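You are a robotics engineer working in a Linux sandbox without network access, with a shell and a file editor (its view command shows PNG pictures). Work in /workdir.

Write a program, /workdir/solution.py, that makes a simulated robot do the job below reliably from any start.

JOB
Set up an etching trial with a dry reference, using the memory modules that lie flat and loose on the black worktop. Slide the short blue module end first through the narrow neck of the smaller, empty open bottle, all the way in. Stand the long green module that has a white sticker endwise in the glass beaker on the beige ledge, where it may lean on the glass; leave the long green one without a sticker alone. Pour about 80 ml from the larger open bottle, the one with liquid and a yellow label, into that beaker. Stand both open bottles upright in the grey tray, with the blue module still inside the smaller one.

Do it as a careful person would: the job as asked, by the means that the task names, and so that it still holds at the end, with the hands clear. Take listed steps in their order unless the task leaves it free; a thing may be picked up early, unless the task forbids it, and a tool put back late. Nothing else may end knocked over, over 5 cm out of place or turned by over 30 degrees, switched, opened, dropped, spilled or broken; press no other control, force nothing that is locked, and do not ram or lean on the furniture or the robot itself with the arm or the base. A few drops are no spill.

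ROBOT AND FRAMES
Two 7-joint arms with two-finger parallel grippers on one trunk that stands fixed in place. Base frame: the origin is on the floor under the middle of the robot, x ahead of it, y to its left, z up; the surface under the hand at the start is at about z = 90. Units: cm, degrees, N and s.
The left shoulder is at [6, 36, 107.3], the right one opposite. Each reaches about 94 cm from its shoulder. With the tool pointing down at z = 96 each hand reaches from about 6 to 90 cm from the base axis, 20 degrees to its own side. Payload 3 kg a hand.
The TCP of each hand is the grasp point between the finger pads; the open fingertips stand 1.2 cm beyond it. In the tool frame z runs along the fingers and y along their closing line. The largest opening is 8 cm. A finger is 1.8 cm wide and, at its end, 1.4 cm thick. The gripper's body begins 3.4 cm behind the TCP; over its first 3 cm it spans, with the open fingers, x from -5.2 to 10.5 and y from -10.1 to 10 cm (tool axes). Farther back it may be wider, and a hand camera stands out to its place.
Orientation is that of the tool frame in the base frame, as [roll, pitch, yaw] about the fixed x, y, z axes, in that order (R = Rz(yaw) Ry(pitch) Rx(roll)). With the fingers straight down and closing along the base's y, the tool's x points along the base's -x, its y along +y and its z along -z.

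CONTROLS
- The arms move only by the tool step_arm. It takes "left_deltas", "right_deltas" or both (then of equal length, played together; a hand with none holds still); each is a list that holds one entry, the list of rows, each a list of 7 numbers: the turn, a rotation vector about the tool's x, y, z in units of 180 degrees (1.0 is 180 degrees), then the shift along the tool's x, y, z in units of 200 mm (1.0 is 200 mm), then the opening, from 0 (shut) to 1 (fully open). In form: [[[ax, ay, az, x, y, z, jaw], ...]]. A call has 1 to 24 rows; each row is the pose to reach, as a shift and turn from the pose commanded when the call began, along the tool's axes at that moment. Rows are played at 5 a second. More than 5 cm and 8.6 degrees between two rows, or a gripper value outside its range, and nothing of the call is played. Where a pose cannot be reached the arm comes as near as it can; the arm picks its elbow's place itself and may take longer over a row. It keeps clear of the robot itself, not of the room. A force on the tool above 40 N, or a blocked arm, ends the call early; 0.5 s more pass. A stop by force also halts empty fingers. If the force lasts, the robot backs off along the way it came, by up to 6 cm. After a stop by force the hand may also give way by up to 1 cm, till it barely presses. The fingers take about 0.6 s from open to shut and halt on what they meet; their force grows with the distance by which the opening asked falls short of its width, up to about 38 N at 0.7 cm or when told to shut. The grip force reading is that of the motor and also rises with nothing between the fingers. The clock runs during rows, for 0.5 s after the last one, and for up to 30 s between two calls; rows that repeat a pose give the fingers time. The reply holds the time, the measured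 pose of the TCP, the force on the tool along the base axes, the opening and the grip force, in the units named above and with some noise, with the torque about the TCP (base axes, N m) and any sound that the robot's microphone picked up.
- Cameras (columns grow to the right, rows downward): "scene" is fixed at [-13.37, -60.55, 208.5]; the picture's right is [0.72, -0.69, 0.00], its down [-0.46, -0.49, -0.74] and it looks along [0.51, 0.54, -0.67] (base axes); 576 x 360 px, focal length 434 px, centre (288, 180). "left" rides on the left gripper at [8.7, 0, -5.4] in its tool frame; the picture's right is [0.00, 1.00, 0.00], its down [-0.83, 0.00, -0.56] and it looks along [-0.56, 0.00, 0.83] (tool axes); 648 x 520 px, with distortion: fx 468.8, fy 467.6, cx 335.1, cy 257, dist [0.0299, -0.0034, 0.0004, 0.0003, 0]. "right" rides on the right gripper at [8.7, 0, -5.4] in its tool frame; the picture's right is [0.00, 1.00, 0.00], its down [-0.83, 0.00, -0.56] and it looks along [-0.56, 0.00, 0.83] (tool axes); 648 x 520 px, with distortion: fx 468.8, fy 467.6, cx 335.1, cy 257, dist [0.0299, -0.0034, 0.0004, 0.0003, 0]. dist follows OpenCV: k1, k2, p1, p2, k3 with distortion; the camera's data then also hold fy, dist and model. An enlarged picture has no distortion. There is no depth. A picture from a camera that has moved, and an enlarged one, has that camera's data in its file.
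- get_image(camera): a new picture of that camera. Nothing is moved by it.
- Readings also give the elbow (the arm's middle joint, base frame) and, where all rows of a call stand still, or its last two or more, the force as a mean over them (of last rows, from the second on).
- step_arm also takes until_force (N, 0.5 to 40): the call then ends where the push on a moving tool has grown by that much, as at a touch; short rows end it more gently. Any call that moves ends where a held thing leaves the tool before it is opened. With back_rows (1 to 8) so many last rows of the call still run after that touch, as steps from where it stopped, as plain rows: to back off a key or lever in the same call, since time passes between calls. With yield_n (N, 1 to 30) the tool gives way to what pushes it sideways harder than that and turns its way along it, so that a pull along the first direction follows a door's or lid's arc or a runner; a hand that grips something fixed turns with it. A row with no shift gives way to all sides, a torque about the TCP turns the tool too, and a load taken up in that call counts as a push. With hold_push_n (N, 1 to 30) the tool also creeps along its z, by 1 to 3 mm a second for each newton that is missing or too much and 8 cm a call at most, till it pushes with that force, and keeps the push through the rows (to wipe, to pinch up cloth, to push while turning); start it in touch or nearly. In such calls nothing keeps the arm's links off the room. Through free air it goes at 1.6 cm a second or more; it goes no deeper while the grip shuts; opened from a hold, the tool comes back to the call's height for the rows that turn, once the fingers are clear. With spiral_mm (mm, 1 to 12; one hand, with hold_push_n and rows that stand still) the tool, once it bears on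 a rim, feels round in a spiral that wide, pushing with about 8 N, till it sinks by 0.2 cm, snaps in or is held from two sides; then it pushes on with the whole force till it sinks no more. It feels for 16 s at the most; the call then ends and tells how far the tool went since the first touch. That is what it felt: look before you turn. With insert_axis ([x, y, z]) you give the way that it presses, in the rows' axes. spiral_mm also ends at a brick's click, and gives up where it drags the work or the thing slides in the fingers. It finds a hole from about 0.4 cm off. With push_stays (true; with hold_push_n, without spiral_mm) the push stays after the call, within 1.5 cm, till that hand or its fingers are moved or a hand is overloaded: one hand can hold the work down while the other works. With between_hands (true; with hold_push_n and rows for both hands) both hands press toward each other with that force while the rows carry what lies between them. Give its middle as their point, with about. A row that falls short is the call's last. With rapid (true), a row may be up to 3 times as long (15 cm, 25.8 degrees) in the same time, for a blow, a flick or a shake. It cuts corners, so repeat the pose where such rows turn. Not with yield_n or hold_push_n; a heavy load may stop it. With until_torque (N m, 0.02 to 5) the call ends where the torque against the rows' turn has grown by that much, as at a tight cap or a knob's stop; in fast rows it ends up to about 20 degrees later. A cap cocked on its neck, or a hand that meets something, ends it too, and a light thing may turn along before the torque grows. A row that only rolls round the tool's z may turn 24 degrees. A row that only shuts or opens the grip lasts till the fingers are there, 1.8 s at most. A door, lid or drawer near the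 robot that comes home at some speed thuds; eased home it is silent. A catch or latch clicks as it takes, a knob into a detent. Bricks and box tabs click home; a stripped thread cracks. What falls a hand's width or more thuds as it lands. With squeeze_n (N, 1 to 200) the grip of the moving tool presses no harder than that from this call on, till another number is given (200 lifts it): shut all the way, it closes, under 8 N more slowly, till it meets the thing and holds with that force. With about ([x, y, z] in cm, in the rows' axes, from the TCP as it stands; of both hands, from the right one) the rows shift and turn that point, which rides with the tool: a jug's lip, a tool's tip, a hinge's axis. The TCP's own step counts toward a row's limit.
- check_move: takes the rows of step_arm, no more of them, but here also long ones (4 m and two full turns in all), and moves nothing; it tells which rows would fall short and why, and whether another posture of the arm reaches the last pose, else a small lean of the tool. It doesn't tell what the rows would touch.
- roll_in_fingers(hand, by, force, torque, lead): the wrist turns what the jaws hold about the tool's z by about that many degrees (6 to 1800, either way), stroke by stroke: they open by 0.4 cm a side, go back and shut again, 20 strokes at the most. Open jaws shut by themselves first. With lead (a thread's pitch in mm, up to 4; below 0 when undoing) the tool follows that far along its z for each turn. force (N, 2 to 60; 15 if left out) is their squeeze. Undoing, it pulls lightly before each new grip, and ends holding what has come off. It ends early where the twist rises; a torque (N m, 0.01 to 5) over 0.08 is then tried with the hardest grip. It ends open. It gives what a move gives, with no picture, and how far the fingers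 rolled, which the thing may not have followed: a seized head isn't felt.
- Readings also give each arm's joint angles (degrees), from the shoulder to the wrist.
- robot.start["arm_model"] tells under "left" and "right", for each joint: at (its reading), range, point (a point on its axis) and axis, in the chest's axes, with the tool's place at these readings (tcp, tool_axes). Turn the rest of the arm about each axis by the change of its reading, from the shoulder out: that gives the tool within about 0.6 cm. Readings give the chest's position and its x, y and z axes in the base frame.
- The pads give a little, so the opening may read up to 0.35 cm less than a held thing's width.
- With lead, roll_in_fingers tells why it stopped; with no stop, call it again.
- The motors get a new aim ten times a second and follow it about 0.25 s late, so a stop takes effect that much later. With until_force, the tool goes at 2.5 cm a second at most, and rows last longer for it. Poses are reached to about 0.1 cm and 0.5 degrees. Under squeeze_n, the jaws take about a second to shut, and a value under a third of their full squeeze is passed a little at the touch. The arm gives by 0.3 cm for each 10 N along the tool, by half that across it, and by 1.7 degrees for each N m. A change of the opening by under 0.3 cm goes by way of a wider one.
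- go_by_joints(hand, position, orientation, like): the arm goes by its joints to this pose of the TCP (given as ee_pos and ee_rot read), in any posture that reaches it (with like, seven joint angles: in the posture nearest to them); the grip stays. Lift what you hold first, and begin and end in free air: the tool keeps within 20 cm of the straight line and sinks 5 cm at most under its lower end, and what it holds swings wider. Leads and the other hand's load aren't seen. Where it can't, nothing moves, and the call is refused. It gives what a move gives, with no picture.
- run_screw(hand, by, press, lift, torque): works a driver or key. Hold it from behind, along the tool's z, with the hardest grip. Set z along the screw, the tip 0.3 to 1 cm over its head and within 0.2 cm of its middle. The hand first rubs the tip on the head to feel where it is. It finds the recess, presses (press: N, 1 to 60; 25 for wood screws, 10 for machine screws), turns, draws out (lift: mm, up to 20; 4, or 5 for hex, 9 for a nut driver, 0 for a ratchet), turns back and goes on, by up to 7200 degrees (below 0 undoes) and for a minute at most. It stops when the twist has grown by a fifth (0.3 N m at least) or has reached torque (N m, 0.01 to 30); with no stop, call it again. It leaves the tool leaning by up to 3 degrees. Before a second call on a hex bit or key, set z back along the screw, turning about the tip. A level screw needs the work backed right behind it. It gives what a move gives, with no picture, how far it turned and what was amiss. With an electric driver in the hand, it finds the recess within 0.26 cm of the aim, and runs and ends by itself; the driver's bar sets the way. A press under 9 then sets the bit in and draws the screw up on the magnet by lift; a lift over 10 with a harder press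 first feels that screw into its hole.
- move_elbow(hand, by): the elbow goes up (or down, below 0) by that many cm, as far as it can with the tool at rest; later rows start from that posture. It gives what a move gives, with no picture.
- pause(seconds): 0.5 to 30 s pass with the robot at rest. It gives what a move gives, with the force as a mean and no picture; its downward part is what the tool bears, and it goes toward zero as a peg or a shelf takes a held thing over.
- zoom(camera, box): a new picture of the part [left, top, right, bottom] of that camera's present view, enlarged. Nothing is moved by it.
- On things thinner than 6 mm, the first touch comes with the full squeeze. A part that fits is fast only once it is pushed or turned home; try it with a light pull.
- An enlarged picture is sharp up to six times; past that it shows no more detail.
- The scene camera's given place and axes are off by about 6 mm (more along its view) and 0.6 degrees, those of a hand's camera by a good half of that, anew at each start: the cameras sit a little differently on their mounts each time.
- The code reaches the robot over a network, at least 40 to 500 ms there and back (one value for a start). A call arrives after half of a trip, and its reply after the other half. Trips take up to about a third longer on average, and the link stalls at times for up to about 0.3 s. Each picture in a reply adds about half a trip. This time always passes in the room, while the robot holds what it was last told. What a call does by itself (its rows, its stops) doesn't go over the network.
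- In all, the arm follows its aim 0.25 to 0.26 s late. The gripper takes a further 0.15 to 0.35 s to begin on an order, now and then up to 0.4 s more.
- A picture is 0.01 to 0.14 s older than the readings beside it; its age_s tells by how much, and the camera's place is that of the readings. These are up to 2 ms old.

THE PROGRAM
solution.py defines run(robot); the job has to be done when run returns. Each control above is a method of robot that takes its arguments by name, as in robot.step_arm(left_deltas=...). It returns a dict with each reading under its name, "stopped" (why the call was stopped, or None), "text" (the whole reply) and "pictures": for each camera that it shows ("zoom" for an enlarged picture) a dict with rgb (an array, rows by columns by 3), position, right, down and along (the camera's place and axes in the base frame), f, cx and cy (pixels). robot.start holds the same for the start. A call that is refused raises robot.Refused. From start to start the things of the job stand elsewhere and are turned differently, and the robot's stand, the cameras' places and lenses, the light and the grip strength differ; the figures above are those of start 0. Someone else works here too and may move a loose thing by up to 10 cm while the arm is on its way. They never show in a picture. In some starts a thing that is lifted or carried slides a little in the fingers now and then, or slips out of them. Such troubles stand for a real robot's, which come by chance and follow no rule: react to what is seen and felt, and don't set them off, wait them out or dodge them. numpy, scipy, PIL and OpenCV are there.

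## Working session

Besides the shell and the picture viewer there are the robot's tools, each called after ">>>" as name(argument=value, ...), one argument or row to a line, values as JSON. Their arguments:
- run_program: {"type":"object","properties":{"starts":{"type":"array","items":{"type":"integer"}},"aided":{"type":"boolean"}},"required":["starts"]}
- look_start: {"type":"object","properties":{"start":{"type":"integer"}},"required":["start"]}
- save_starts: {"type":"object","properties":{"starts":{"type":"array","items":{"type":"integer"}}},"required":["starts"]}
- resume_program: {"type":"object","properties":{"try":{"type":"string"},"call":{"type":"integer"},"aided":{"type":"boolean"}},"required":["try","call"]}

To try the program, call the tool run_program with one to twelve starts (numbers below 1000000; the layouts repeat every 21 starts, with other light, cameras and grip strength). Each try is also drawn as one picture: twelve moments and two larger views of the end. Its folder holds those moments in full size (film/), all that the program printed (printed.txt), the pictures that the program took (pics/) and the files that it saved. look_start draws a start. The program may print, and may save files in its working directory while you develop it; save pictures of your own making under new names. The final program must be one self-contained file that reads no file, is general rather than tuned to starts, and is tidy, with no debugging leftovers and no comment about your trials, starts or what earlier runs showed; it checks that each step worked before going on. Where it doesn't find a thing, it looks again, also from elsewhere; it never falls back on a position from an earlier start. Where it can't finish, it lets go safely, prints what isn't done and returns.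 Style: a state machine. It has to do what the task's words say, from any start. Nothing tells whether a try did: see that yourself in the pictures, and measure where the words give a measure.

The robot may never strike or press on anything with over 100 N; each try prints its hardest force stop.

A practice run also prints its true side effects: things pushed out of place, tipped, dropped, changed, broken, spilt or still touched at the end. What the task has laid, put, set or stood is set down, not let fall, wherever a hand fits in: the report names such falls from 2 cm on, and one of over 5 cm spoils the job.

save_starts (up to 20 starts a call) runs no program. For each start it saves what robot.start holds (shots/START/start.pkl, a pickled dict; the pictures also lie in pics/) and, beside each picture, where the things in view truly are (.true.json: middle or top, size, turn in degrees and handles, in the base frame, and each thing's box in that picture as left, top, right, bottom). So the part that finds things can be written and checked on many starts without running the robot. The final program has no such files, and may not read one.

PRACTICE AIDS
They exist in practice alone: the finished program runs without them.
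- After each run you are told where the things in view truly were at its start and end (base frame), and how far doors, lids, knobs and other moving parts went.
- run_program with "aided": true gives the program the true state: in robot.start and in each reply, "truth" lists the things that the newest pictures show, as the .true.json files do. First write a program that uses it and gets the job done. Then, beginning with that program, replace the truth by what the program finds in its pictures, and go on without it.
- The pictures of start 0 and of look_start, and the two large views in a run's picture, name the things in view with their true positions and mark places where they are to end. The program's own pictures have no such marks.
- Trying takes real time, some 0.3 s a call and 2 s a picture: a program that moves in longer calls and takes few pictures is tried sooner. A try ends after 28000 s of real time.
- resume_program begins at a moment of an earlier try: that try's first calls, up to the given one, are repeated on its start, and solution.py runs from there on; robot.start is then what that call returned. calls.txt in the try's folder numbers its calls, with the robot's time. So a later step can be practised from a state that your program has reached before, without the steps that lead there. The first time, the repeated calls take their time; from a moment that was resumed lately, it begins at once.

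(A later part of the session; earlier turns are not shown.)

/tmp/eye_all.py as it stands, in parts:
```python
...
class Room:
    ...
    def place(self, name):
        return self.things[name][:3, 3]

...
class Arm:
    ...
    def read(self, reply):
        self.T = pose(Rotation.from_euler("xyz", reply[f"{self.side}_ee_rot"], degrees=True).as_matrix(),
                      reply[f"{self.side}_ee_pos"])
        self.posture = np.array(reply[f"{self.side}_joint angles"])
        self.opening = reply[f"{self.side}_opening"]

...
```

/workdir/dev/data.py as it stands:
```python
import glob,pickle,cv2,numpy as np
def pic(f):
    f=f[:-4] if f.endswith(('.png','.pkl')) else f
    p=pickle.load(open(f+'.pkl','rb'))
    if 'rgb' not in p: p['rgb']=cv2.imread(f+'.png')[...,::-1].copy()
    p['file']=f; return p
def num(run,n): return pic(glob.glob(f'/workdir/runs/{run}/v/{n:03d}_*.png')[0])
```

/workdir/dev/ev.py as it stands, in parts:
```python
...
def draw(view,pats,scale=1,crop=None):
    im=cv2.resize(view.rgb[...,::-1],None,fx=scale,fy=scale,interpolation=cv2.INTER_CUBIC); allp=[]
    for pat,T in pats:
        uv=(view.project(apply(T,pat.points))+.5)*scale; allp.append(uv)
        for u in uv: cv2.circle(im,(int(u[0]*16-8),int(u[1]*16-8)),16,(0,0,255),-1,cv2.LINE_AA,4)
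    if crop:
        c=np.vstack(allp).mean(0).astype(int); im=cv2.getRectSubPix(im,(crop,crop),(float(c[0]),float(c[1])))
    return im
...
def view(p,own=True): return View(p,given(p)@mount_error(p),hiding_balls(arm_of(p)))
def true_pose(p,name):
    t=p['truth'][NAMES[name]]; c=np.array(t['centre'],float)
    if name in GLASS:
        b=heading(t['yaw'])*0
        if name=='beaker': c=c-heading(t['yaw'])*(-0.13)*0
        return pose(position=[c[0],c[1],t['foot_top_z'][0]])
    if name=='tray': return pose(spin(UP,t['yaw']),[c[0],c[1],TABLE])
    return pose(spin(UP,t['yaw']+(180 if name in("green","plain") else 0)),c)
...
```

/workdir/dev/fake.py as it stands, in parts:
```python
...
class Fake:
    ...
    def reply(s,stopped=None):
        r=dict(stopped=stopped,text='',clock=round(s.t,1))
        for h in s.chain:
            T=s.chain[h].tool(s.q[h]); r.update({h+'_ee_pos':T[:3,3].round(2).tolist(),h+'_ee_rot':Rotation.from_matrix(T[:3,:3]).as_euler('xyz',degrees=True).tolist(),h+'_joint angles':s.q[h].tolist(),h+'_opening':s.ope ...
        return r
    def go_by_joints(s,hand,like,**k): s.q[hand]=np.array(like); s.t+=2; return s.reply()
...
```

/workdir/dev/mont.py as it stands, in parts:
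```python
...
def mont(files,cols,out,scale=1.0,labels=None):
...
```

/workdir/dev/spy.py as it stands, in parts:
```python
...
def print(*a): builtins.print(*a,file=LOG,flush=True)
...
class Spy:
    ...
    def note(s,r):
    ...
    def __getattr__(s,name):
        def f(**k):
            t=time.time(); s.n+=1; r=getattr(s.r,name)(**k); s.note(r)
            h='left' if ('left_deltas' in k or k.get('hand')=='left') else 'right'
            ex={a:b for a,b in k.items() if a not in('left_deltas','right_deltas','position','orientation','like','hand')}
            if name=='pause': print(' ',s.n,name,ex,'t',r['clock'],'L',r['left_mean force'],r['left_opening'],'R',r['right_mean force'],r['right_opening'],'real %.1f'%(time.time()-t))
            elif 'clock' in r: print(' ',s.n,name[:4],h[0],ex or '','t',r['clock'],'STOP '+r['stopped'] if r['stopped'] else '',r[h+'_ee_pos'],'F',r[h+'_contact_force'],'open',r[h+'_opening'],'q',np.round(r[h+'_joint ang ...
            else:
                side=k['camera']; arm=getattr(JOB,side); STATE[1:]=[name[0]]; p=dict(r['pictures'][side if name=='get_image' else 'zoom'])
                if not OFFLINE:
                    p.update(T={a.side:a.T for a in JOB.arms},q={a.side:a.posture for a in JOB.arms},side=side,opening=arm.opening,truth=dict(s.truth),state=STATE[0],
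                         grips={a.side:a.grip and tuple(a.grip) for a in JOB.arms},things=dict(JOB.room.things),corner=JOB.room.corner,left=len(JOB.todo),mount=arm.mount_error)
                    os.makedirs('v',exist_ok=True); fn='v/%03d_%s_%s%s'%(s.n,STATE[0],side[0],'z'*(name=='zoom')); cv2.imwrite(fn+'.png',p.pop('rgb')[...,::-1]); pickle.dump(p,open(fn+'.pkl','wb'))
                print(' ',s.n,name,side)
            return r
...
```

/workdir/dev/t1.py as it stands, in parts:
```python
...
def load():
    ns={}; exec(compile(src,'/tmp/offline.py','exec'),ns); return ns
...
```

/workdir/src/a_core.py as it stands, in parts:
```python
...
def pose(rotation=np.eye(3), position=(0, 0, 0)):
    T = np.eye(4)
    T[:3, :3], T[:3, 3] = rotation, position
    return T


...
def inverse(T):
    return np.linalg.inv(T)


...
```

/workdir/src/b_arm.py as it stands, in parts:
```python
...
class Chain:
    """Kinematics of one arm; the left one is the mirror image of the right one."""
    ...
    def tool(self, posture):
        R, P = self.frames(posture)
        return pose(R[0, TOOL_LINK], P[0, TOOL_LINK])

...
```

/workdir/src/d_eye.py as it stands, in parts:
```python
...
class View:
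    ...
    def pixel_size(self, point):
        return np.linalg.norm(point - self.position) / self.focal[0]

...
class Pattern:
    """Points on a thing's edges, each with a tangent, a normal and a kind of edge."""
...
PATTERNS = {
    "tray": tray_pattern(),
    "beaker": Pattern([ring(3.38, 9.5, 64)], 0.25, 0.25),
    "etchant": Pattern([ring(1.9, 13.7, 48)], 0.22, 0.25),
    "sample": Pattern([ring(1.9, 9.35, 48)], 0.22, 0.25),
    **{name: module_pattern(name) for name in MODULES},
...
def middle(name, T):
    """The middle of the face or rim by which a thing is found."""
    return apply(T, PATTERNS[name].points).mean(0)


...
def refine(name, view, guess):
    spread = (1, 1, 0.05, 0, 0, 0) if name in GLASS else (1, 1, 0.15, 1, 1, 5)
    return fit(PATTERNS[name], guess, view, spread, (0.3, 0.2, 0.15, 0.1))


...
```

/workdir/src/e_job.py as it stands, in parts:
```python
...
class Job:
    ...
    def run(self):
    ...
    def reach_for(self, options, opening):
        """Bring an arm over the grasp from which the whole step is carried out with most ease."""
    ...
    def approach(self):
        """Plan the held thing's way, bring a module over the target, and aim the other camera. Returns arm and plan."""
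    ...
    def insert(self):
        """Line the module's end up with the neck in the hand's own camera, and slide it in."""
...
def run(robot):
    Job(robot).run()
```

View /workdir/runs/015_start106/film.png

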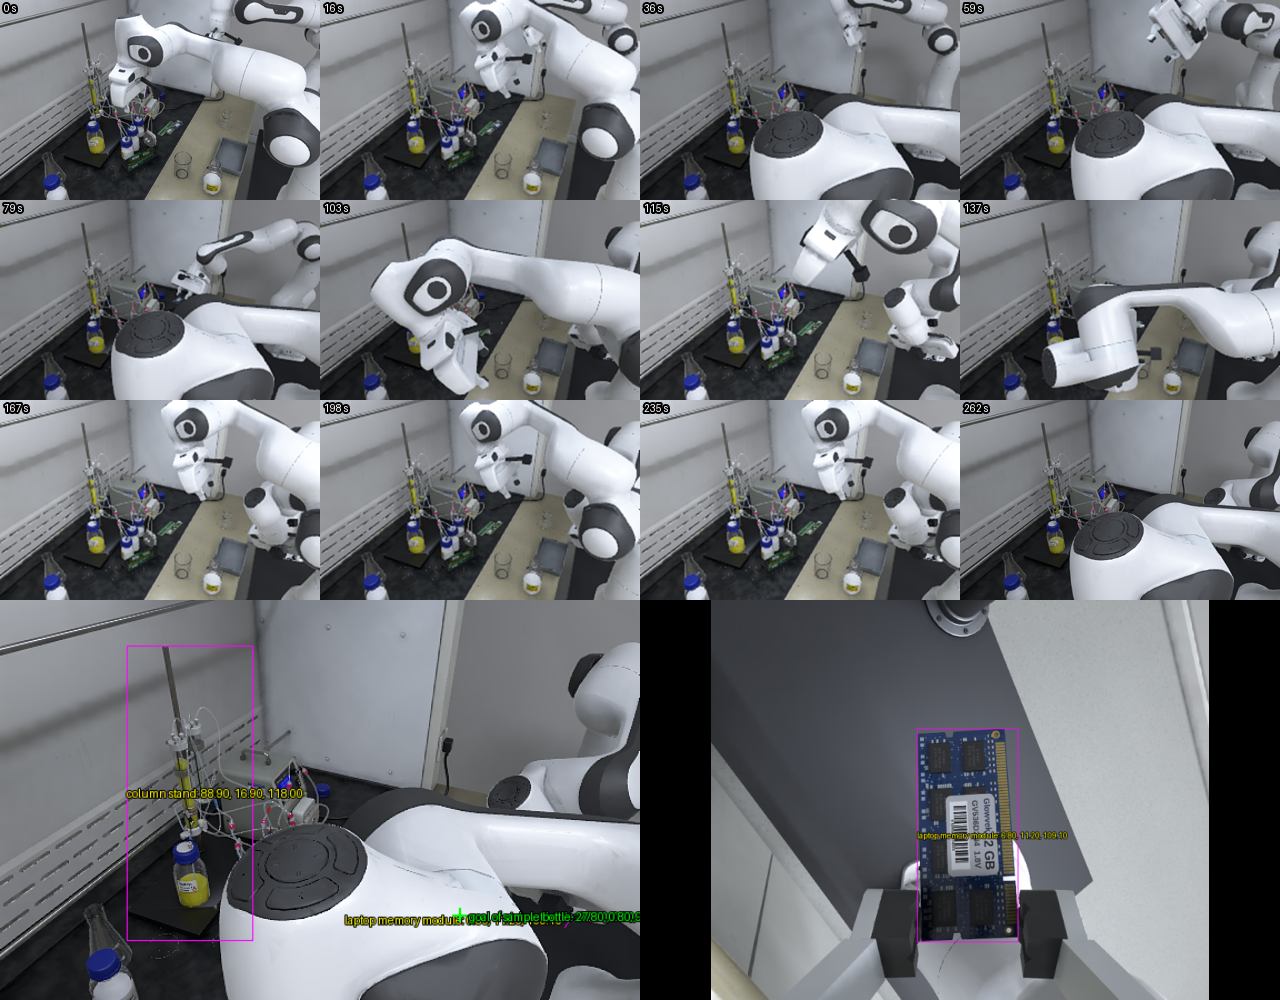

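```bash
cd /workdir; cat dev/fake.py dev/t1.py dev/stub.py | head -190
```

```text
"""Kinematic stand-in for the robot, for checking plans offline."""
import pickle, json, numpy as np
from scipy.spatial.transform import Rotation
class Fake:
    class Refused(Exception): pass
    def __init__(s,ns,start,jitter=None):
        s.ns=ns; s.start=pickle.load(open(f'/workdir/shots/{start}/start.pkl','rb'))
        s.things=[]
        for c in ('scene','left','right'):
            t=json.load(open(f'/workdir/shots/{start}/pics/000_{c}.true.json')); s.things+=t['things'] if isinstance(t,dict) else t
        s.start['truth']=s.things
        s.chain={h:ns['Chain'](s.start,h) for h in('left','right')}; s.q={h:np.array(s.start[h+'_joint angles']) for h in s.chain}; s.open={h:8. for h in s.chain}; s.t=0; s.poured=0
    def reply(s,stopped=None):
        r=dict(stopped=stopped,text='',clock=round(s.t,1))
        for h in s.chain:
            T=s.chain[h].tool(s.q[h]); r.update({h+'_ee_pos':T[:3,3].round(2).tolist(),h+'_ee_rot':Rotation.from_matrix(T[:3,:3]).as_euler('xyz',degrees=True).tolist(),h+'_joint angles':s.q[h].tolist(),h+'_opening':s.open[h],h+'_contact_force':[0,0,0],h+'_mean force':[0,0,-3.4+s.poured*.0098],h+'_grasp_force':0})
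        return r
    def go_by_joints(s,hand,like,**k): s.q[hand]=np.array(like); s.t+=2; return s.reply()
    def pause(s,seconds): s.t+=seconds; return s.reply()
    def get_image(s,camera): return dict(pictures={camera:{}})
    def step_arm(s,**k):
        job=s.ns['JOB']; stopped=None
        for h in s.chain:
            if h+'_deltas' in k:
                rows=k[h+'_deltas'][0]; assert 1<=len(rows)<=24; T=s.chain[h].tool(s.q[h]); P=[T@s.ns['pose'](Rotation.from_rotvec(np.array(r[:3])*np.pi).as_matrix(),np.array(r[3:6])*20) for r in rows]
                for A,B in zip([T]+P,P):
                    d,a=s.ns['gap'](A,B); assert d<=5 and a<=8.6,(d,a)
                if k.get('until_force') in (2.0,2.5): P=P[:11]; stopped='touch'
                q=s.chain[h].track(s.q[h],P); assert q is not None,'stall'; s.q[h]=q[-1]; s.t+=len(rows)/5+.5
                arm=getattr(job,h)
                if rows[-1][6]>0:
                    s.open[h]=rows[-1][6]*8
                    for n in ('etchant','sample'):
                        if n in job.room.things:
                            t=s.ns['SPY'].truth[s.ns['NAMES'][n]]; t['centre'][:2]=job.room.place(n)[:2].tolist()
                elif not arm.grip: s.open[h]={'blue':2.9,'green':3.05}.get(job.step.thing,7.0 if job.step.use.name=='POUR' else 3.9)
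                else:
                    if arm.grip.name=='etchant': s.poured=max(s.poured,(np.degrees(np.arccos(min(1,(P[-1]@arm.grip.pose)[2,2])))-81.8)*8.7)
        return s.reply(stopped)
import sys,time,io,contextlib; sys.path.insert(0,'/workdir/dev')
from fake import Fake
import numpy as np
src=''.join(open('/workdir/'+f).read() for f in 'src/a_core.py src/b_arm.py src/c_move.py src/d_eye.py dev/stub.py src/e_job.py dev/spy.py'.split())
open('/tmp/offline.py','w').write(src)
def load():
    ns={}; exec(compile(src,'/tmp/offline.py','exec'),ns); return ns
def one(n,verbose=False,edit=None):
    ns=load(); out=[]; full=[]
    def pr(*a):
        l=' '.join(str(x) for x in a); full.append(l)
        if l.startswith('=='):
            if a[1] not in('survey','orient','check'): out.append('|'+a[1][:2])
        elif 'POSTURE' in l: pass
        elif not l.startswith(' ') and not l.startswith('Done') and not l.startswith('At '): out.append('<'+l[-200:]+'>')
    ns['print']=pr
    claim=ns['Arm'].claim
    def cl(self,plan):
        if len(plan.option.poses)>1 and (self.grip or sys._getframe(1).f_code.co_name=='start_on') and not (self.grip and self.grip.name in ns['MODULES'] and sys._getframe(1).f_code.co_name!='start_on'):
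            T=plan.option.poses[-1 if ns['STATE'][0]!='pour' else 0]; c=self.clearance(plan.postures,self.balls(),['sample','beaker','etchant']).min()
            h=(plan.poses[0]@self.grip.pose)[2,3]-90 if self.grip and self.grip.name in ns['GLASS'] else None
            out.append('%s c%.1f y%d p%d%s%s s%d'%(self.side[0],plan.cost,ns['bearing'](T[:3,2] if T[2,2]>-.99 else T[:3,0]),np.degrees(np.arcsin(-T[2,2].clip(-1,1))).round(),' tw%d'%plan.option.note[1] if ns['STATE'][0]=='pour' else '',' h%.0f'%h if h else '',self.chain.slack(plan.postures).min()))
        claim(self,plan)
    ns['Arm'].claim=cl
    f=Fake(ns,n)
    if edit: edit(f)
    ns['run'](f)
    print(n,' '.join(out),'go',sum('go_b' in l for l in full))
    if verbose: print('\n'.join(full))
    return ns
if __name__=='__main__':
    for n in sys.argv[1:]:
        if n!='v': one(int(n),'v' in sys.argv)


NAMES=dict(blue='laptop memory module',green='memory module',sample='sample bottle',etchant='etchant bottle',beaker='lab beaker',tray='laptop tray',plain='plain')
class SView: pass
def take_view(arm,*a):
    v=SView(); v.position=(arm.T@CAMERA_MOUNT)[:3,3]; v.arm=arm; return v
def calibrate(arm): arm.lens=True
def true_pose(name):
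    if name=='plain': return pose(spin(UP,-99),[*(find_corner(0)+(10.1,42.2)),90.1])
    t=SPY.truth[NAMES[name]]; c=np.array(t['centre'],float)
    if name in GLASS: return pose(position=[c[0],c[1],t['foot_top_z'][0]])
    if name=='tray': return pose(spin(UP,t['yaw']),[c[0],c[1],TABLE])
    return pose(spin(UP,t['yaw']),c)
def find_corner(views): return np.array(SPY.truth['column stand']['centre'][:2])-[98.9,21.9]+[63.2,-43.5]
def find(name,views,room): return true_pose(name)
def find_near(name,view,room): return true_pose(name)
def follow_module(name,view,expected,pivot): return expected
def blue_share(*a): return 1
```

```bash
cd /workdir; grep -n -B12 -A3 "refused" runs/015_start105/log.txt | cut -c1-200; ls runs/015_start106/v | tr '\n' ' ' | sed 's/[0-9a-z_]*\.pkl //g' | cut -c1-900
```

```text
156-  104 go_b l  t 198.2  [44.87, 23.19, 138.76] F [1.2, -0.4, 0.1] open 7.99 q [31, -40, -4, 120, -19, 70, -152] 
157-  105 get_image right
158-  106 get_image left
159-  still tray 0.95 0.04
160-  still beaker 0.73 0.18
161-  still etchant 0.97 0.05
162-  still sample 0.50 0.06
163-== pick_bottle real 367
164-  107 go_b l  t 201.4  [33.09, 68.11, 127.31] F [0.1, -0.3, -0.4] open 7.99 q [-11, -28, -28, 113, -13, 92, -172] 
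165-  108 go_b r  t 203.4  [35.36, -58.15, 134.53] F [-0.1, -0.4, -0.1] open 4.64 q [4, -45, -23, 118, -21, 90, -133] 
166-  109 go_b r  t 205.3  [33.01, -68.2, 127.32] F [-0.1, 0.5, -0.2] open 4.64 q [-20, -26, -23, 113, -10, 91, -86] 
167-  110 go_b r  t 221.2  [31.48, -53.33, 160.76] F [0.3, 0.3, 0.1] open 4.64 q [13, -29, -8, 72, -46, 113, -54] 
168:PICK_BOTTLE: go_by_joints was refused: it found no way there; nothing moved
169-== recover real 403
170-== survey real 403
171-  112 go_b r  t 224.2  [44.86, -20.83, 138.72] F [-0.1, -0.2, -0.8] open 4.64 q [30, -38, -2, 119, -18, 69, -148] 
001_orient_l.png 002_orient_r.png 003_orient_l.png 004_orient_r.png 010_survey_r.png 011_survey_l.png 012_survey_lz.png 013_survey_lz.png 014_survey_lz.png 015_survey_rz.png 016_survey_rz.png 017_survey_rz.png 018_survey_lz.png 019_survey_lz.png 020_survey_lz.png 033_pick_module_r.png 035_pick_module_r.png 040_pick_module_r.png 048_survey_l.png 049_survey_lz.png 050_survey_lz.png 051_survey_lz.png 052_survey_lz.png 053_survey_lz.png 059_survey_l.png 066_survey_l.png 067_survey_lz.png 068_survey_lz.png 069_survey_lz.png 070_survey_lz.png 071_survey_lz.png 077_survey_l.png 086_survey_l.png 087_survey_lz.png 088_survey_lz.png 089_survey_lz.png 090_survey_lz.png 091_survey_lz.png 092_survey_lz.png 093_survey_lz.png 094_survey_lz.png 100_survey_l.png 107_survey_l.png 108_survey_lz.png 109_survey_lz.png 110_survey_lz.png 111_survey_lz.png 118_survey_l.png 126_survey_l.png 127_survey_lz.png 128
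```

```bash
cd /workdir; sed -i '/def blue_share/d' dev/stub.py; cat > dev/state.py <<'E'
"""Restore a Job from a logged picture, on the kinematic fake."""
import sys,pickle,glob; sys.path.insert(0,'/workdir/dev')
import numpy as np
from t1 import load
from fake import Fake
def job_at(run,n,q=None):
    p=pickle.load(open(glob.glob(f'/workdir/runs/{run}/v/{n:03d}_*.pkl')[0],'rb'))
    ns=load(); f=Fake(ns,int(run.split('start')[1])%21)
    spy=ns['SPY']=ns['Spy'](f); job=ns['JOB']=ns['Job'](spy)
    f.q={h:np.array(v,float) for h,v in {**p['q'],**(q or {})}.items()}
    job.room.corner=p['corner']; job.room.things=dict(p['things']); job.oriented=True
    job.todo=list(ns['STEPS'][5-p['left']:])
    for a in job.arms:
        g=p['grips'][a.side]; a.grip=g and ns['Grip'](*g); a.lens=True
        if g: f.open[a.side]=p['opening'] if p['side']==a.side else 3; a.asked_opening=0
        a.read(f.reply())
    ns['find']=lambda name,views,room: room.things.get(name)
    ns['find_near']=lambda name,view,room: room.things[name]
    return ns,job
E
cat > /tmp/r.py <<'E'
import sys; sys.path.insert(0,'dev')
from state import *
ns,job=job_at('015_start106',40)
job.approach()
print('----')
ns,job=job_at('015_start106',48)
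job.approach()
print('----')
ns,job=job_at('015_start105',106)
ns['Job'].reach_for(job,ns['bottle_grasps']('etchant',job.room.place('etchant'),True),8)
E
OMP_NUM_THREADS=1 python /tmp/r.py | cut -c1-170
```

```text
  1 step r  t 2.1  [57.51, -13.49, 108.52] F [0, 0, 0] open 2.89 q [-41, -11, 55, 131, 70, 49, 79] 
  2 go_b r  t 4.1  [42.48, 3.99, 118.19] F [0, 0, 0] open 2.89 q [-36, 17, 69, 109, 53, 90, -1] 
  3 go_b r  t 6.1  [18.63, -1.97, 113.89] F [0, 0, 0] open 2.89 q [-30, 34, 103, 116, 1, 113, -75] 
  4 go_b r  t 8.1  [20.93, -6.53, 123.26] F [0, 0, 0] open 2.89 q [-24, 52, 137, 122, -51, 135, -148] 
  5 go_b r  t 10.1  [35.01, -20.28, 112.64] F [0, 0, 0] open 2.89 q [-47, 61, 120, 128, -49, 138, -180] 
----
  1 go_b l  t 2  [38.62, 46.38, 116.5] F [0, 0, 0] open 8.0 q [-2, -9, -19, 114, 5, 120, 3] 
  2 go_b l  t 4  [33.0, 68.15, 127.31] F [0, 0, 0] open 8.0 q [-5, -30, -33, 113, -16, 93, -35] 
  3 go_b r  t 6  [20.38, 1.71, 111.54] F [0, 0, 0] open 3 q [-28, 19, 99, 113, 0, 106, -69] 
  4 go_b r  t 8  [34.46, -10.76, 114.63] F [0, 0, 0] open 3 q [-44, 41, 111, 114, -31, 121, -138] 
  5 go_b r  t 10  [35.12, -20.14, 112.69] F [0, 0, 0] open 3 q [-46, 59, 119, 128, -50, 138, -178] 
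----
  1 go_b l  t 2  [33.0, 68.16, 127.3] F [0, 0, 0] open 8.0 q [-13, -28, -28, 113, -12, 92, -173] 
  2 go_b r  t 4  [38.89, -58.16, 156.91] F [0, 0, 0] open 8.0 q [-8, -37, -12, 96, -15, 71, -121] 
  3 go_b r  t 6  [33.0, -68.18, 127.3] F [0, 0, 0] open 8.0 q [-21, -26, -22, 113, -9, 91, -86] 
  4 go_b r  t 8  [43.11, -48.56, 136.27] F [0, 0, 0] open 8.0 q [4, -37, -9, 115, -22, 85, -78] 
  5 go_b r  t 10  [38.43, -26.87, 146.1] F [0, 0, 0] open 8.0 q [29, -48, 3, 118, -35, 79, -70] 
  6 go_b r  t 12  [52.71, -4.79, 135.3] F [0, 0, 0] open 8.0 q [48, -17, -1, 114, -66, 61, -65] 
  7 go_b r  t 14  [45.97, 21.55, 109.66] F [0, 0, 0] open 8.0 q [66, 14, -5, 111, -97, 43, -60] 
```

```bash
cd /workdir; python - <<'E'
f='dev/spy.py'; s=open(f).read()
s=s.replace("t=time.time(); s.n+=1; r=getattr(s.r,name)(**k); s.note(r)","""t=time.time(); s.n+=1
            try: r=getattr(s.r,name)(**k)
            except s.Refused as e:
                s.n-=1; print('  REFUSED',name,k.get('hand'),np.round(k.get('position',0),1),np.round(k.get('like',0)),e); raise
            s.note(r)""")
open(f,'w').write(s)
E
cat src/a_core.py src/b_arm.py src/c_move.py > solution.py; cat >> solution.py <<'E'

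def run(robot):
    np.set_printoptions(precision=1, suppress=True, linewidth=200)
    st=dict(robot.start)
    import pickle
    if 'arm_model' not in st: st.update(pickle.load(open('/workdir/shots/1/start.pkl','rb'))); st.update(robot.start)
    ch=Chain(st,'right'); q=np.array(robot.start['right_joint angles'])
    def go(goal):
        nonlocal q
        T=ch.tool(np.array(goal,float))
        try:
            r=robot.go_by_joints(hand='right',position=T[:3,3].tolist(),like=[float(x) for x in goal],orientation=Rotation.from_matrix(T[:3,:3]).as_euler('xyz',degrees=True).tolist())
            q=np.array(r['right_joint angles']); print('ok',np.array(goal),T[:3,3],q); return True
        except robot.Refused as e: print('REF',np.array(goal),T[:3,3],e); return False
    q0=q.copy()
    for g in ([-28,19,99,113,0,106,-69],[-20,8,93,113,15,98,-35],[-13,-2,87,113,30,90,-35],[-13,-2,87,113,30,90,-70],[-28,19,99,113,0,106,-1],[-28,-7,72,122,50,70,39]):
        if go(g): go(q0)
    T=ch.tool(q)
    for goal in ((0,0,110),(-10,0,110),(0,0,95),(0,0,135),(8,30,111),(15,0,100)):
        step=inverse(T)@pose(T[:3,:3],goal); n=10
        rows=[[0,0,0,*(step[:3,3]/20*k/n).tolist(),0] for k in range(1,n+1)]
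        try: print(goal,robot.check_move(right_deltas=[rows])['text'][:700])
        except robot.Refused as e: print(e)
E
```

```text
(no output)
```

>>> resume_program(
  try="015_start106",
  call=43,
  aided=true,
)

```text
start 106: the program ran to its end; ended at 103 s after 17 calls; force stops 0; side effects: laptop memory is still touched; picture: runs/016_start106/film.png
truly, at the start (base frame, cm): laptop memory module middle [58.6, -10.7, 90.5], turned 72.0 degrees; sample bottle top [35.1, -22.0, 90.4], turned 43.0 degrees; column stand middle [88.9, 16.9, 118.0], turned -90.0 degrees; memory module middle [60.1, -9.0, 90.2], turned -99.0 degrees; etchant bottle middle [31.7, 20.1, 96.8], turned -165.0 degrees; lab beaker middle [44.8, 19.0, 94.7], turned -91.0 degrees; laptop tray middle [27.8, 0.8, 91.6], turned 89.0 degrees; sample bottle middle [35.1, -22.0, 94.7], turned 43.0 degrees; bluish PTFE tubing middle [71.9, 21.5, 105.7]; luer collar middle [74.6, 19.6, 108.0], turned -150.0 degrees; luer socket middle [75.1, 18.7, 108.1], turned -150.0 degrees; thin PTFE tubing middle [79.6, 11.3, 116.0]; thin PTFE tubing middle [83.8, 17.0, 117.0]; white vent plug middle [70.0, 20.0, 101.4], turned -90.0 degrees; white vent plug middle [70.8, 14.8, 103.4], turned -90.0 degrees; bluish PTFE tubing middle [75.6, 16.7, 104.7]
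truly, at the end (base frame, cm): laptop memory module middle [6.8, 11.1, 109.1], turned -123.0 degrees; column stand middle [88.9, 16.9, 118.0], turned -90.0 degrees
truly, parts that move: pump speed dial turns from 0 (shut) to 270 (open) degrees: 129.6 at the start, 129.6 to 129.6 on the way, 129.6 at the end; pump power switch turns from -14 (shut) to 14 (open) degrees: 14 at the start, 14 to 14 on the way, 14 at the end; white tube clamp turns from 0 (shut) to 60 (open) degrees: -0 at the start, -0 to -0 on the way, -0 at the end; tube clamp catch slides from 0 (shut) to 5 (open) mm: -0 at the start, -0 to -0 on the way, -0 at the end
REF [-28  19  99 113   0 106 -69] [ 20.3   1.9 111.8] it found no way there; nothing moved
ok [-20   8  93 113  15  98 -35] [ 13.9   7.6 111. ] [-20.3   9.5  93.7 113.1  14.2  97.7 -34. ]
ok [-10.9  -2.3  85.1 113.   30.5  90.4  -0.8] [  8.7  12.9 111.4] [ -9.5  -2.4  83.7 112.9  30.3  90.5  -0.8]
ok [-13  -2  87 113  30  90 -35] [  9.2  12.9 111.3] [ -7.   -0.1  81.8 113.   28.5  89.4 -33.7]
ok [-10.9  -2.3  85.1 113.   30.5  90.4  -0.8] [  8.7  12.9 111.4] [-13.2  -2.2  87.3 112.9  30.5  90.5  -0.8]
ok [-13  -2  87 113  30  90 -70] [  9.2  12.9 111.3] [ -1.6  -0.9  76.1 113.1  29.   89.3 -69.1]
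ok [-10.9  -2.3  85.1 113.   30.5  90.4  -0.8] [  8.7  12.9 111.4] [-12.9  -1.3  87.5 112.7  29.5  90.4  -0.1]
ok [-28  19  99 113   0 106  -1] [ 20.3   1.9 111.8] [-27.2  19.4  98.4 112.8  -0.3 106.2  -0.8]
ok [-10.9  -2.3  85.1 113.   30.5  90.4  -0.8] [  8.7  12.9 111.4] [-10.2  -2.3  84.5 112.9  30.4  90.3  -0.6]
ok [-28  -7  72 122  50  70  39] [ 35.    9.7 109. ] [-23.7  -5.6  68.2 121.9  48.5  69.2  40.2]
ok [-10.9  -2.3  85.1 113.   30.5  90.4  -0.8] [  8.7  12.9 111.4] [ -8.4  -2.   82.9 113.   30.   90.2  -0.5]
(0, 0, 110) every row is in reach
(-10, 0, 110) every row is in reach
(0, 0, 95) every row is in reach
(0, 0, 135) every row is in reach
(8, 30, 111) right hand would fall short: row 4, 5, 6, 7, 8, 9, 10 (row 4: the arm would meet the other arm; short by 0.5 cm and 0.0 degrees; no clear posture reaches the last pose from here)
(15, 0, 100) every row is in reach
```

```bash
cd /workdir; python - <<'E'
s=open('solution.py').read()
i=s.index("    for g in ([-28,19"); s=s[:i]+'''
    G=[-28,19,99,113,0,106,-69]
    for q7 in (-30,-50,-60,-69,-75,-90,-110):
        if go(G[:6]+[q7]): go(q0)
    print('via half'); go([-20,8,93,113,15,98,-35]); go(G); print('back'); go(q0)
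    print('via q7'); go(G[:6]+[-1]); go(G); print('back'); go(q0)
    T=ch.tool(np.array(G,float))
    try:
        r=robot.go_by_joints(hand='right',position=T[:3,3].tolist(),orientation=Rotation.from_matrix(T[:3,:3]).as_euler('xyz',degrees=True).tolist()); print('no like',r['right_joint angles'],r['text'][:300])
    except robot.Refused as e: print(e)
'''
open('solution.py','w').write(s)
E
```

```text
(no output)
```

>>> resume_program(
  try="015_start106",
  call=43,
  aided=true,
)

```text
start 106: the program ran to its end; ended at 97 s after 15 calls; force stops 0; side effects: laptop memory is still touched; picture: runs/017_start106/film.png
truly, at the start (base frame, cm): laptop memory module middle [58.6, -10.7, 90.5], turned 72.0 degrees; sample bottle top [35.1, -22.0, 90.4], turned 43.0 degrees; column stand middle [88.9, 16.9, 118.0], turned -90.0 degrees; memory module middle [60.1, -9.0, 90.2], turned -99.0 degrees; etchant bottle middle [31.7, 20.1, 96.8], turned -165.0 degrees; lab beaker middle [44.8, 19.0, 94.7], turned -91.0 degrees; laptop tray middle [27.8, 0.8, 91.6], turned 89.0 degrees; sample bottle middle [35.1, -22.0, 94.7], turned 43.0 degrees; bluish PTFE tubing middle [71.9, 21.5, 105.7]; luer collar middle [74.6, 19.6, 108.0], turned -150.0 degrees; luer socket middle [75.1, 18.7, 108.1], turned -150.0 degrees; thin PTFE tubing middle [79.6, 11.3, 116.0]; thin PTFE tubing middle [83.8, 17.0, 117.0]; white vent plug middle [70.0, 20.0, 101.4], turned -90.0 degrees; white vent plug middle [70.8, 14.8, 103.4], turned -90.0 degrees; bluish PTFE tubing middle [75.6, 16.7, 104.7]
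truly, at the end (base frame, cm): laptop memory module middle [19.9, -0.2, 109.0], turned -68.0 degrees; column stand middle [88.9, 16.9, 118.0], turned -90.0 degrees; laptop tray middle [27.8, 0.8, 91.6], turned 89.0 degrees; waste bottle cap middle [66.5, 86.5, 106.4], turned -90.0 degrees
ok [-28  19  99 113   0 106 -30] [ 20.3   1.9 111.8] [-27.9  20.3  99.4 113.1  -0.8 105.9 -28.9]
ok [-10.9  -2.3  85.1 113.   30.5  90.4  -0.8] [  8.7  12.9 111.4] [-11.2  -2.4  85.2 113.   30.6  90.5  -1.1]
REF [-28  19  99 113   0 106 -50] [ 20.3   1.9 111.8] it found no way there; nothing moved
REF [-28  19  99 113   0 106 -60] [ 20.3   1.9 111.8] it found no way there; nothing moved
REF [-28  19  99 113   0 106 -69] [ 20.3   1.9 111.8] it found no way there; nothing moved
REF [-28  19  99 113   0 106 -75] [ 20.3   1.9 111.8] it found no way there; nothing moved
REF [-28  19  99 113   0 106 -90] [ 20.3   1.9 111.8] it found no way there; nothing moved
REF [ -28   19   99  113    0  106 -110] [ 20.3   1.9 111.8] it found no way there; nothing moved
via half
ok [-20   8  93 113  15  98 -35] [ 13.9   7.6 111. ] [-19.    9.6  92.6 112.9  13.9  97.9 -33.9]
ok [-28  19  99 113   0 106 -69] [ 20.3   1.9 111.8] [-28.4  18.3  99.1 113.    0.3 106.  -69.6]
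back
REF [-10.9  -2.3  85.1 113.   30.5  90.4  -0.8] [  8.7  12.9 111.4] it found no way there; nothing moved
via q7
ok [-28  19  99 113   0 106  -1] [ 20.3   1.9 111.8] [-28.2  19.7  99.3 113.1  -0.4 105.8  -0.7]
ok [-28  19  99 113   0 106 -69] [ 20.3   1.9 111.8] [-28.7  18.2  99.4 113.1   0.4 105.8 -69.4]
back
REF [-10.9  -2.3  85.1 113.   30.5  90.4  -0.8] [  8.7  12.9 111.4] it found no way there; nothing moved
no like [-28.7, 18.3, 99.4, 113.1, 0.4, 105.9, -69.4] clock: 96.5
left_ee_pos: [32.99, 68.22, 127.32]
left_ee_rot: [179.9, 0.0, -180.0]
left_contact_force: [0.1, -0.2, 1.2]
left_moment: [0.02, -0.03, 0.01]
left_opening: 8.02
left_grasp_force: 0.1
left_joint angles: [0.3, -31.6, -36.0, 112.6, -18.1, 93.7, -32.7]
left_elbow: [-4.95, 41.13, 137.54]
right_
```

```bash
cd /workdir; sed -n '/== pick_bottle real 413/,/== recover real 1090/p' runs/015_start105/log.txt | cut -c1-200 | sed 's/stopped in row.*got//'; python - <<'E'
import pickle,glob
for f in sorted(glob.glob('runs/015_start105/v/*.pkl')):
    p=pickle.load(open(f,'rb')); n=int(f.split('/')[-1][:3])
    if 115<n<175:
        t=p['truth']['etchant bottle']; print(f.split('/')[-1],t['centre'],t.get('tilt'),t.get('yaw'),t.get('foot_top_z'),{k:v for k,v in t.items() if k not in('centre','tilt','yaw','foot_top_z','size','name','box')})
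E
```

```text
== pick_bottle real 413
  116 go_b l  t 229.2  [32.97, 68.29, 127.27] F [0.1, -0.1, 0.6] open 7.99 q [-12, -28, -28, 113, -13, 92, -173] 
  117 go_b r  t 231.2  [37.03, -65.79, 151.69] F [-0.1, 0.5, -1.1] open 4.64 q [-5, -38, -23, 101, -13, 68, -116] 
  118 go_b r  t 232.7  [32.98, -68.18, 127.29] F [-0.2, 0.7, 0.5] open 4.64 q [-30, -25, -15, 113, -6, 91, -89] 
  119 go_b r  t 248.0  [28.54, -67.88, 146.31] F [0.3, -0.2, 0.7] open 4.64 q [3, -40, -27, 96, -30, 97, -89] 
  120 go_b r  t 249.5  [45.43, -39.37, 148.84] F [-0.8, -0.1, 0.6] open 4.64 q [20, -33, -6, 99, -33, 88, -87] 
  121 go_b r  t 250.9  [39.61, -5.45, 145.43] F [0.1, 0.7, 0.5] open 4.64 q [39, -26, 14, 102, -35, 79, -86] 
  122 go_b r  t 252.6  [49.51, 7.81, 132.23] F [-0.3, -0.8, 0.8] open 4.64 q [50, -6, 6, 107, -66, 61, -73] 
  123 go_b r  t 254.1  [45.95, 21.61, 109.66] F [-0.5, 0.5, -0.2] open 4.64 q [65, 14, -3, 111, -97, 44, -60] 
  124 step r  t 255.5  [46.01, 21.55, 108.61] F [0.3, 0.7, 0.3] open 8.0 q [64, 14, -3, 111, -98, 42, -59] 
  125 get_image right
  near etchant 0.94 [0.16 0.06 0.05]
  126 step r  t 257.3  [48.03, 22.13, 106.77] F [-0.4, 0.6, -0.3] open 8.0 q [63, 18, -4, 108, -100, 42, -57] 
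  127 get_image right
  near etchant 0.98 [ 0.07  0.01 -0.04]
  128 step r {'until_force': 4} t 262.5  [48.15, 22.23, 96.77] F [0.5, 0.4, -0.2] open 8.0 q [64, 28, -4, 108, -108, 44, -44] 
  129 step r  t 264.1  [48.19, 22.18, 96.76] F [-0.4, -0.6, 0.1] open 7.16 q [64, 28, -4, 108, -108, 44, -44] 
  130 step r  t 265.8  [48.15, 22.09, 98.84] F [-1.1, 0.3, -3.6] open 7.16 q [63, 26, -3, 108, -107, 43, -47] 
== pour real 475
  131 pause {'seconds': 30} t 296.4 L [0.0, 0.03, -0.01] 7.99 R [0.01, -0.02, -3.34] 7.16 real 49.9
  132 go_b l  t 299.4  [65.89, 22.16, 117.39] F [-0.2, 0.0, 0.2] open 7.99 q [0, 3, 4, 106, 39, 66, -164] 
  133 zoom left
  near beaker 0.64 [0.25 0.15 0.03]
  134 step r  t 302.8  [48.42, 11.41, 99.41] F [0.4, 0.7, -4.2] open 7.11 q [60, 13, -6, 126, -118, 41, -38] 
  135 zoom left
  near beaker 0.64 [0.   0.02 0.03]
  136 step r  t 305.9  [48.55, 0.82, 99.56] F [0.0, 0.1, -3.1] open 7.11 q [55, 1, -9, 140, -131, 40, -30] 
  137 zoom left
  near beaker 0.63 [0.03 0.02 0.02]
  138 step r  t 311.6  [50.21, 1.1, 102.94] F [-0.1, -0.3, -2.5] open 7.01 q [51, 7, -11, 116, 2, 57, -156] 
  139 zoom left
  near beaker 0.67 [0.01 0.03 0.05]
  140 step r  t 314.8  [51.18, 1.41, 104.74] F [0.8, 0.1, -2.8] open 7.01 q [50, 18, -15, 96, 11, 83, -162] 
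  141 pause {'seconds': 5} t 320.4 L [0.0, 0.02, -0.19] 7.99 R [-0.11, 0.06, -2.72] 7.0 real 56.3
  142 pause {'seconds': 20} t 340.9 L [-0.07, 0.01, 0.03] 7.99 R [0.06, -0.01, -2.71] 7.0 real 68.7
At 87.0 degrees 64 ml have been poured.
  143 zoom left
  144 step r  t 342.0  [51.23, 1.49, 104.86] F [1.1, -0.2, -3.1] open 7.0 q [50, 19, -15, 94, 11, 85, -162] 
  145 pause {'seconds': 5} t 347.6 L [0.05, -0.04, 0.03] 7.99 R [0.02, 0.02, -2.61] 7.0 real 45.0
  146 pause {'seconds': 20} t 368.1 L [-0.02, 0.02, 0.02] 7.99 R [-0.01, 0.0, -2.65] 7.0 real 52.9
At 88.8 degrees 70 ml have been poured.
  147 zoom left
  148 step r  t 369.2  [51.29, 1.39, 104.95] F [-0.1, 0.0, -2.9] open 7.0 q [50, 20, -15, 93, 12, 86, -163] 
  149 pause {'seconds': 5} t 374.8 L [-0.06, 0.01, 0.03] 7.99 R [0.02, 0.05, -2.62] 7.0 real 55.8
  150 pause {'seconds': 20} t 395.3 L [-0.02, 0.0, 0.0] 7.99 R [0.02, -0.02, -2.56] 7.0 real 52.6
At 89.9 degrees 80 ml have been poured.
  151 zoom left
  152 step r  t 400.9  [48.58, 0.81, 99.66] F [-0.4, 0.9, -2.5] open 7.0 q [56, 1, -10, 140, -131, 39, -30] 
Done: 80 ml into the beaker.
== stow real 997
  153 go_b l  t 402.9  [33.01, 68.27, 127.3] F [0.3, 0.2, -1.2] open 7.99 q [-12, -28, -28, 113, -13, 92, -173] 
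  154 go_b l  t 406.6  [64.73, 36.63, 122.64] F [0.6, -0.2, -0.7] open 7.99 q [-10, 7, 20, 89, -29, 90, -180] 
  155 go_b l  t 408.6  [67.21, -0.98, 118.86] F [0.0, 0.0, 0.7] open 7.99 q [-8, 41, 66, 66, -43, 87, -188] 
  156 go_b l  t 410.5  [49.73, -19.88, 117.91] F [-0.3, 0.2, 0.2] open 7.99 q [2, 73, 105, 65, -53, 94, -189] 
  157 zoom left
  near tray 0.88 [-0.02  0.18  0.08]
  158 step r  t 414.8  [43.87, -9.67, 102.28] F [0.8, 0.6, -3.2] open 7.0 q [62, -10, -8, 151, -89, 66, -42] 
  159 zoom left
  near tray 0.87 [-0.    0.02 -0.05]
  160 step r  t 418.7  [38.67, -21.35, 102.32] F [0.1, 0.0, -3.0] open 7.0 q [59, -11, -5, 150, -60, 90, -36] 
  161 zoom left
  near tray 0.90 [-0.17  0.08 -0.04]
  162 step r {'until_force': 4} t 421.8  [38.56, -21.35, 97.85] F [0.0, 0.2, -3.0] open 7.0 q [59, -5, -5, 151, -61, 86, -30] 
  163 step r {'until_force': 2.5} t 423.7 STOP stopped in row 7 (right hand): the force on the tool changed by as much as was asked; the commanded pose now lies on the row's line, as far along as the 
  164 step r  t 425.3  [38.49, -21.34, 97.43] F [1.2, -0.1, -1.0] open 7.99 q [58, -4, -5, 151, -60, 85, -30] 
  165 step r  t 427.1  [38.41, -21.41, 101.49] F [0.8, 0.6, 0.2] open 7.99 q [58, -10, -4, 151, -60, 89, -35] 
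  166 step r  t 428.6  [38.62, -21.34, 109.69] F [-0.4, -0.2, -0.6] open 7.99 q [58, -20, -3, 148, -59, 96, -45] 
  167 zoom left
  near etchant 0.53 [ 1.97 -0.6  -0.02]
STOW: the etchant has been moved
== recover real 1090
125_pick_bottle_r.pkl [48.7, 22.3, 96.8] 0 178.0 [90.0, 103.7] {}
127_pick_bottle_r.pkl [48.7, 22.3, 96.8] 0 178.0 [90.0, 103.7] {}
133_pour_lz.pkl [48.7, 22.3, 99.0] 0 178.0 [92.1, 105.9] {}
135_pour_lz.pkl [49.0, 11.6, 99.4] 1 173.0 [92.5, 106.3] {}
137_pour_lz.pkl [49.1, 1.0, 99.6] 1 173.0 [92.7, 106.4] {}
139_pour_lz.pkl [50.4, 1.2, 102.0] 71 139.0 [95.3, 108.7] {}
143_pour_lz.pkl [51.1, 1.4, 103.8] 89 107.0 [98.9, 108.7] {}
147_pour_lz.pkl [51.1, 1.5, 103.9] 90 104.0 [99.0, 108.7] {}
151_pour_lz.pkl [51.2, 1.4, 104.0] 91 102.0 [99.1, 108.9] {}
157_stow_lz.pkl [49.5, 1.0, 99.5] 2 170.0 [92.5, 106.5] {}
159_stow_lz.pkl [44.8, -10.0, 102.2] 2 134.0 [95.2, 109.2] {}
161_stow_lz.pkl [39.2, -22.2, 102.2] 1 95.0 [95.2, 109.2] {}
167_stow_lz.pkl [38.9, -22.0, 97.2] 0 95.0 [90.4, 104.1] {}
173_survey_l.pkl [38.9, -22.0, 97.2] 0 95.0 [90.4, 104.1] {}
174_survey_r.pkl [38.9, -22.0, 97.2] 0 95.0 [90.4, 104.1] {}
```

```bash
cd /workdir; grep -n -B1 -E "near (sample|etchant) 0.[345]" runs/015_start105/log.txt | grep -E "get_image|zoom" | head -12; cat > /tmp/v.py <<'E'
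import sys; sys.path.insert(0,'dev')
from ev import *
ims=[];lab=[]
for a in sys.argv[2:]:
    run,n,name=a.split(':'); p=num(run,int(n)); v=view(p); T=true_pose(p,name)
    pat=PATTERNS[name]; sub=Pattern([np.c_[pat.points,pat.tangents,pat.normals,pat.kinds][::6]],pat.width,pat.contrast)
    size=2*np.linalg.norm(pat.points[:,:2],axis=1).max()/v.pixel_size(middle(name,T)); sc=min(3,170/size)
    ims.append(draw(v,[(sub,T)],sc,400)); lab.append('%s %s %.2f'%(n,name,refine(name,v,T).score))
mont(ims,4,'viz/'+sys.argv[1]+'.png',1,lab)
E
ls runs/015_start105/v | grep png | sed -n '50,90p' | tr '\n' ' '
```

```text
246-  167 zoom left
276-  185 get_image left
304-  202 get_image left
344-  230 get_image right
347-  232 get_image right
369-  245 get_image right
372-  247 get_image right
397-  262 get_image right
400-  264 get_image right
426-  280 get_image right
429-  282 get_image right
453-  297 get_image right
147_pour_lz.png 151_pour_lz.png 157_stow_lz.png 159_stow_lz.png 161_stow_lz.png 167_stow_lz.png 173_survey_l.png 174_survey_r.png 175_survey_rz.png 176_survey_rz.png 183_pick_bottle_l.png 185_pick_bottle_l.png 190_survey_l.png 191_survey_r.png 192_survey_rz.png 200_pick_bottle_l.png 202_pick_bottle_l.png 207_stow_rz.png 209_stow_rz.png 214_stow_rz.png 219_survey_l.png 220_survey_r.png 230_pick_bottle_r.png 232_pick_bottle_r.png 237_survey_r.png 238_survey_l.png 245_pick_bottle_r.png 247_pick_bottle_r.png 252_survey_r.png 253_survey_l.png 254_survey_rz.png 262_pick_bottle_r.png 264_pick_bottle_r.png 269_survey_r.png 270_survey_l.png 271_survey_rz.png 280_pick_bottle_r.png 282_pick_bottle_r.png 287_survey_r.png 288_survey_l.png 297_pick_bottle_r.png 
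```

```bash
cd /workdir; r=015_start105; python /tmp/v.py f1 $r:167:etchant $r:183:etchant $r:185:etchant $r:202:etchant $r:230:sample $r:232:sample $r:247:sample $r:176:sample $r:133:beaker $r:139:beaker $r:214:etchant $r:220:sample
```

```text
(no output)
```

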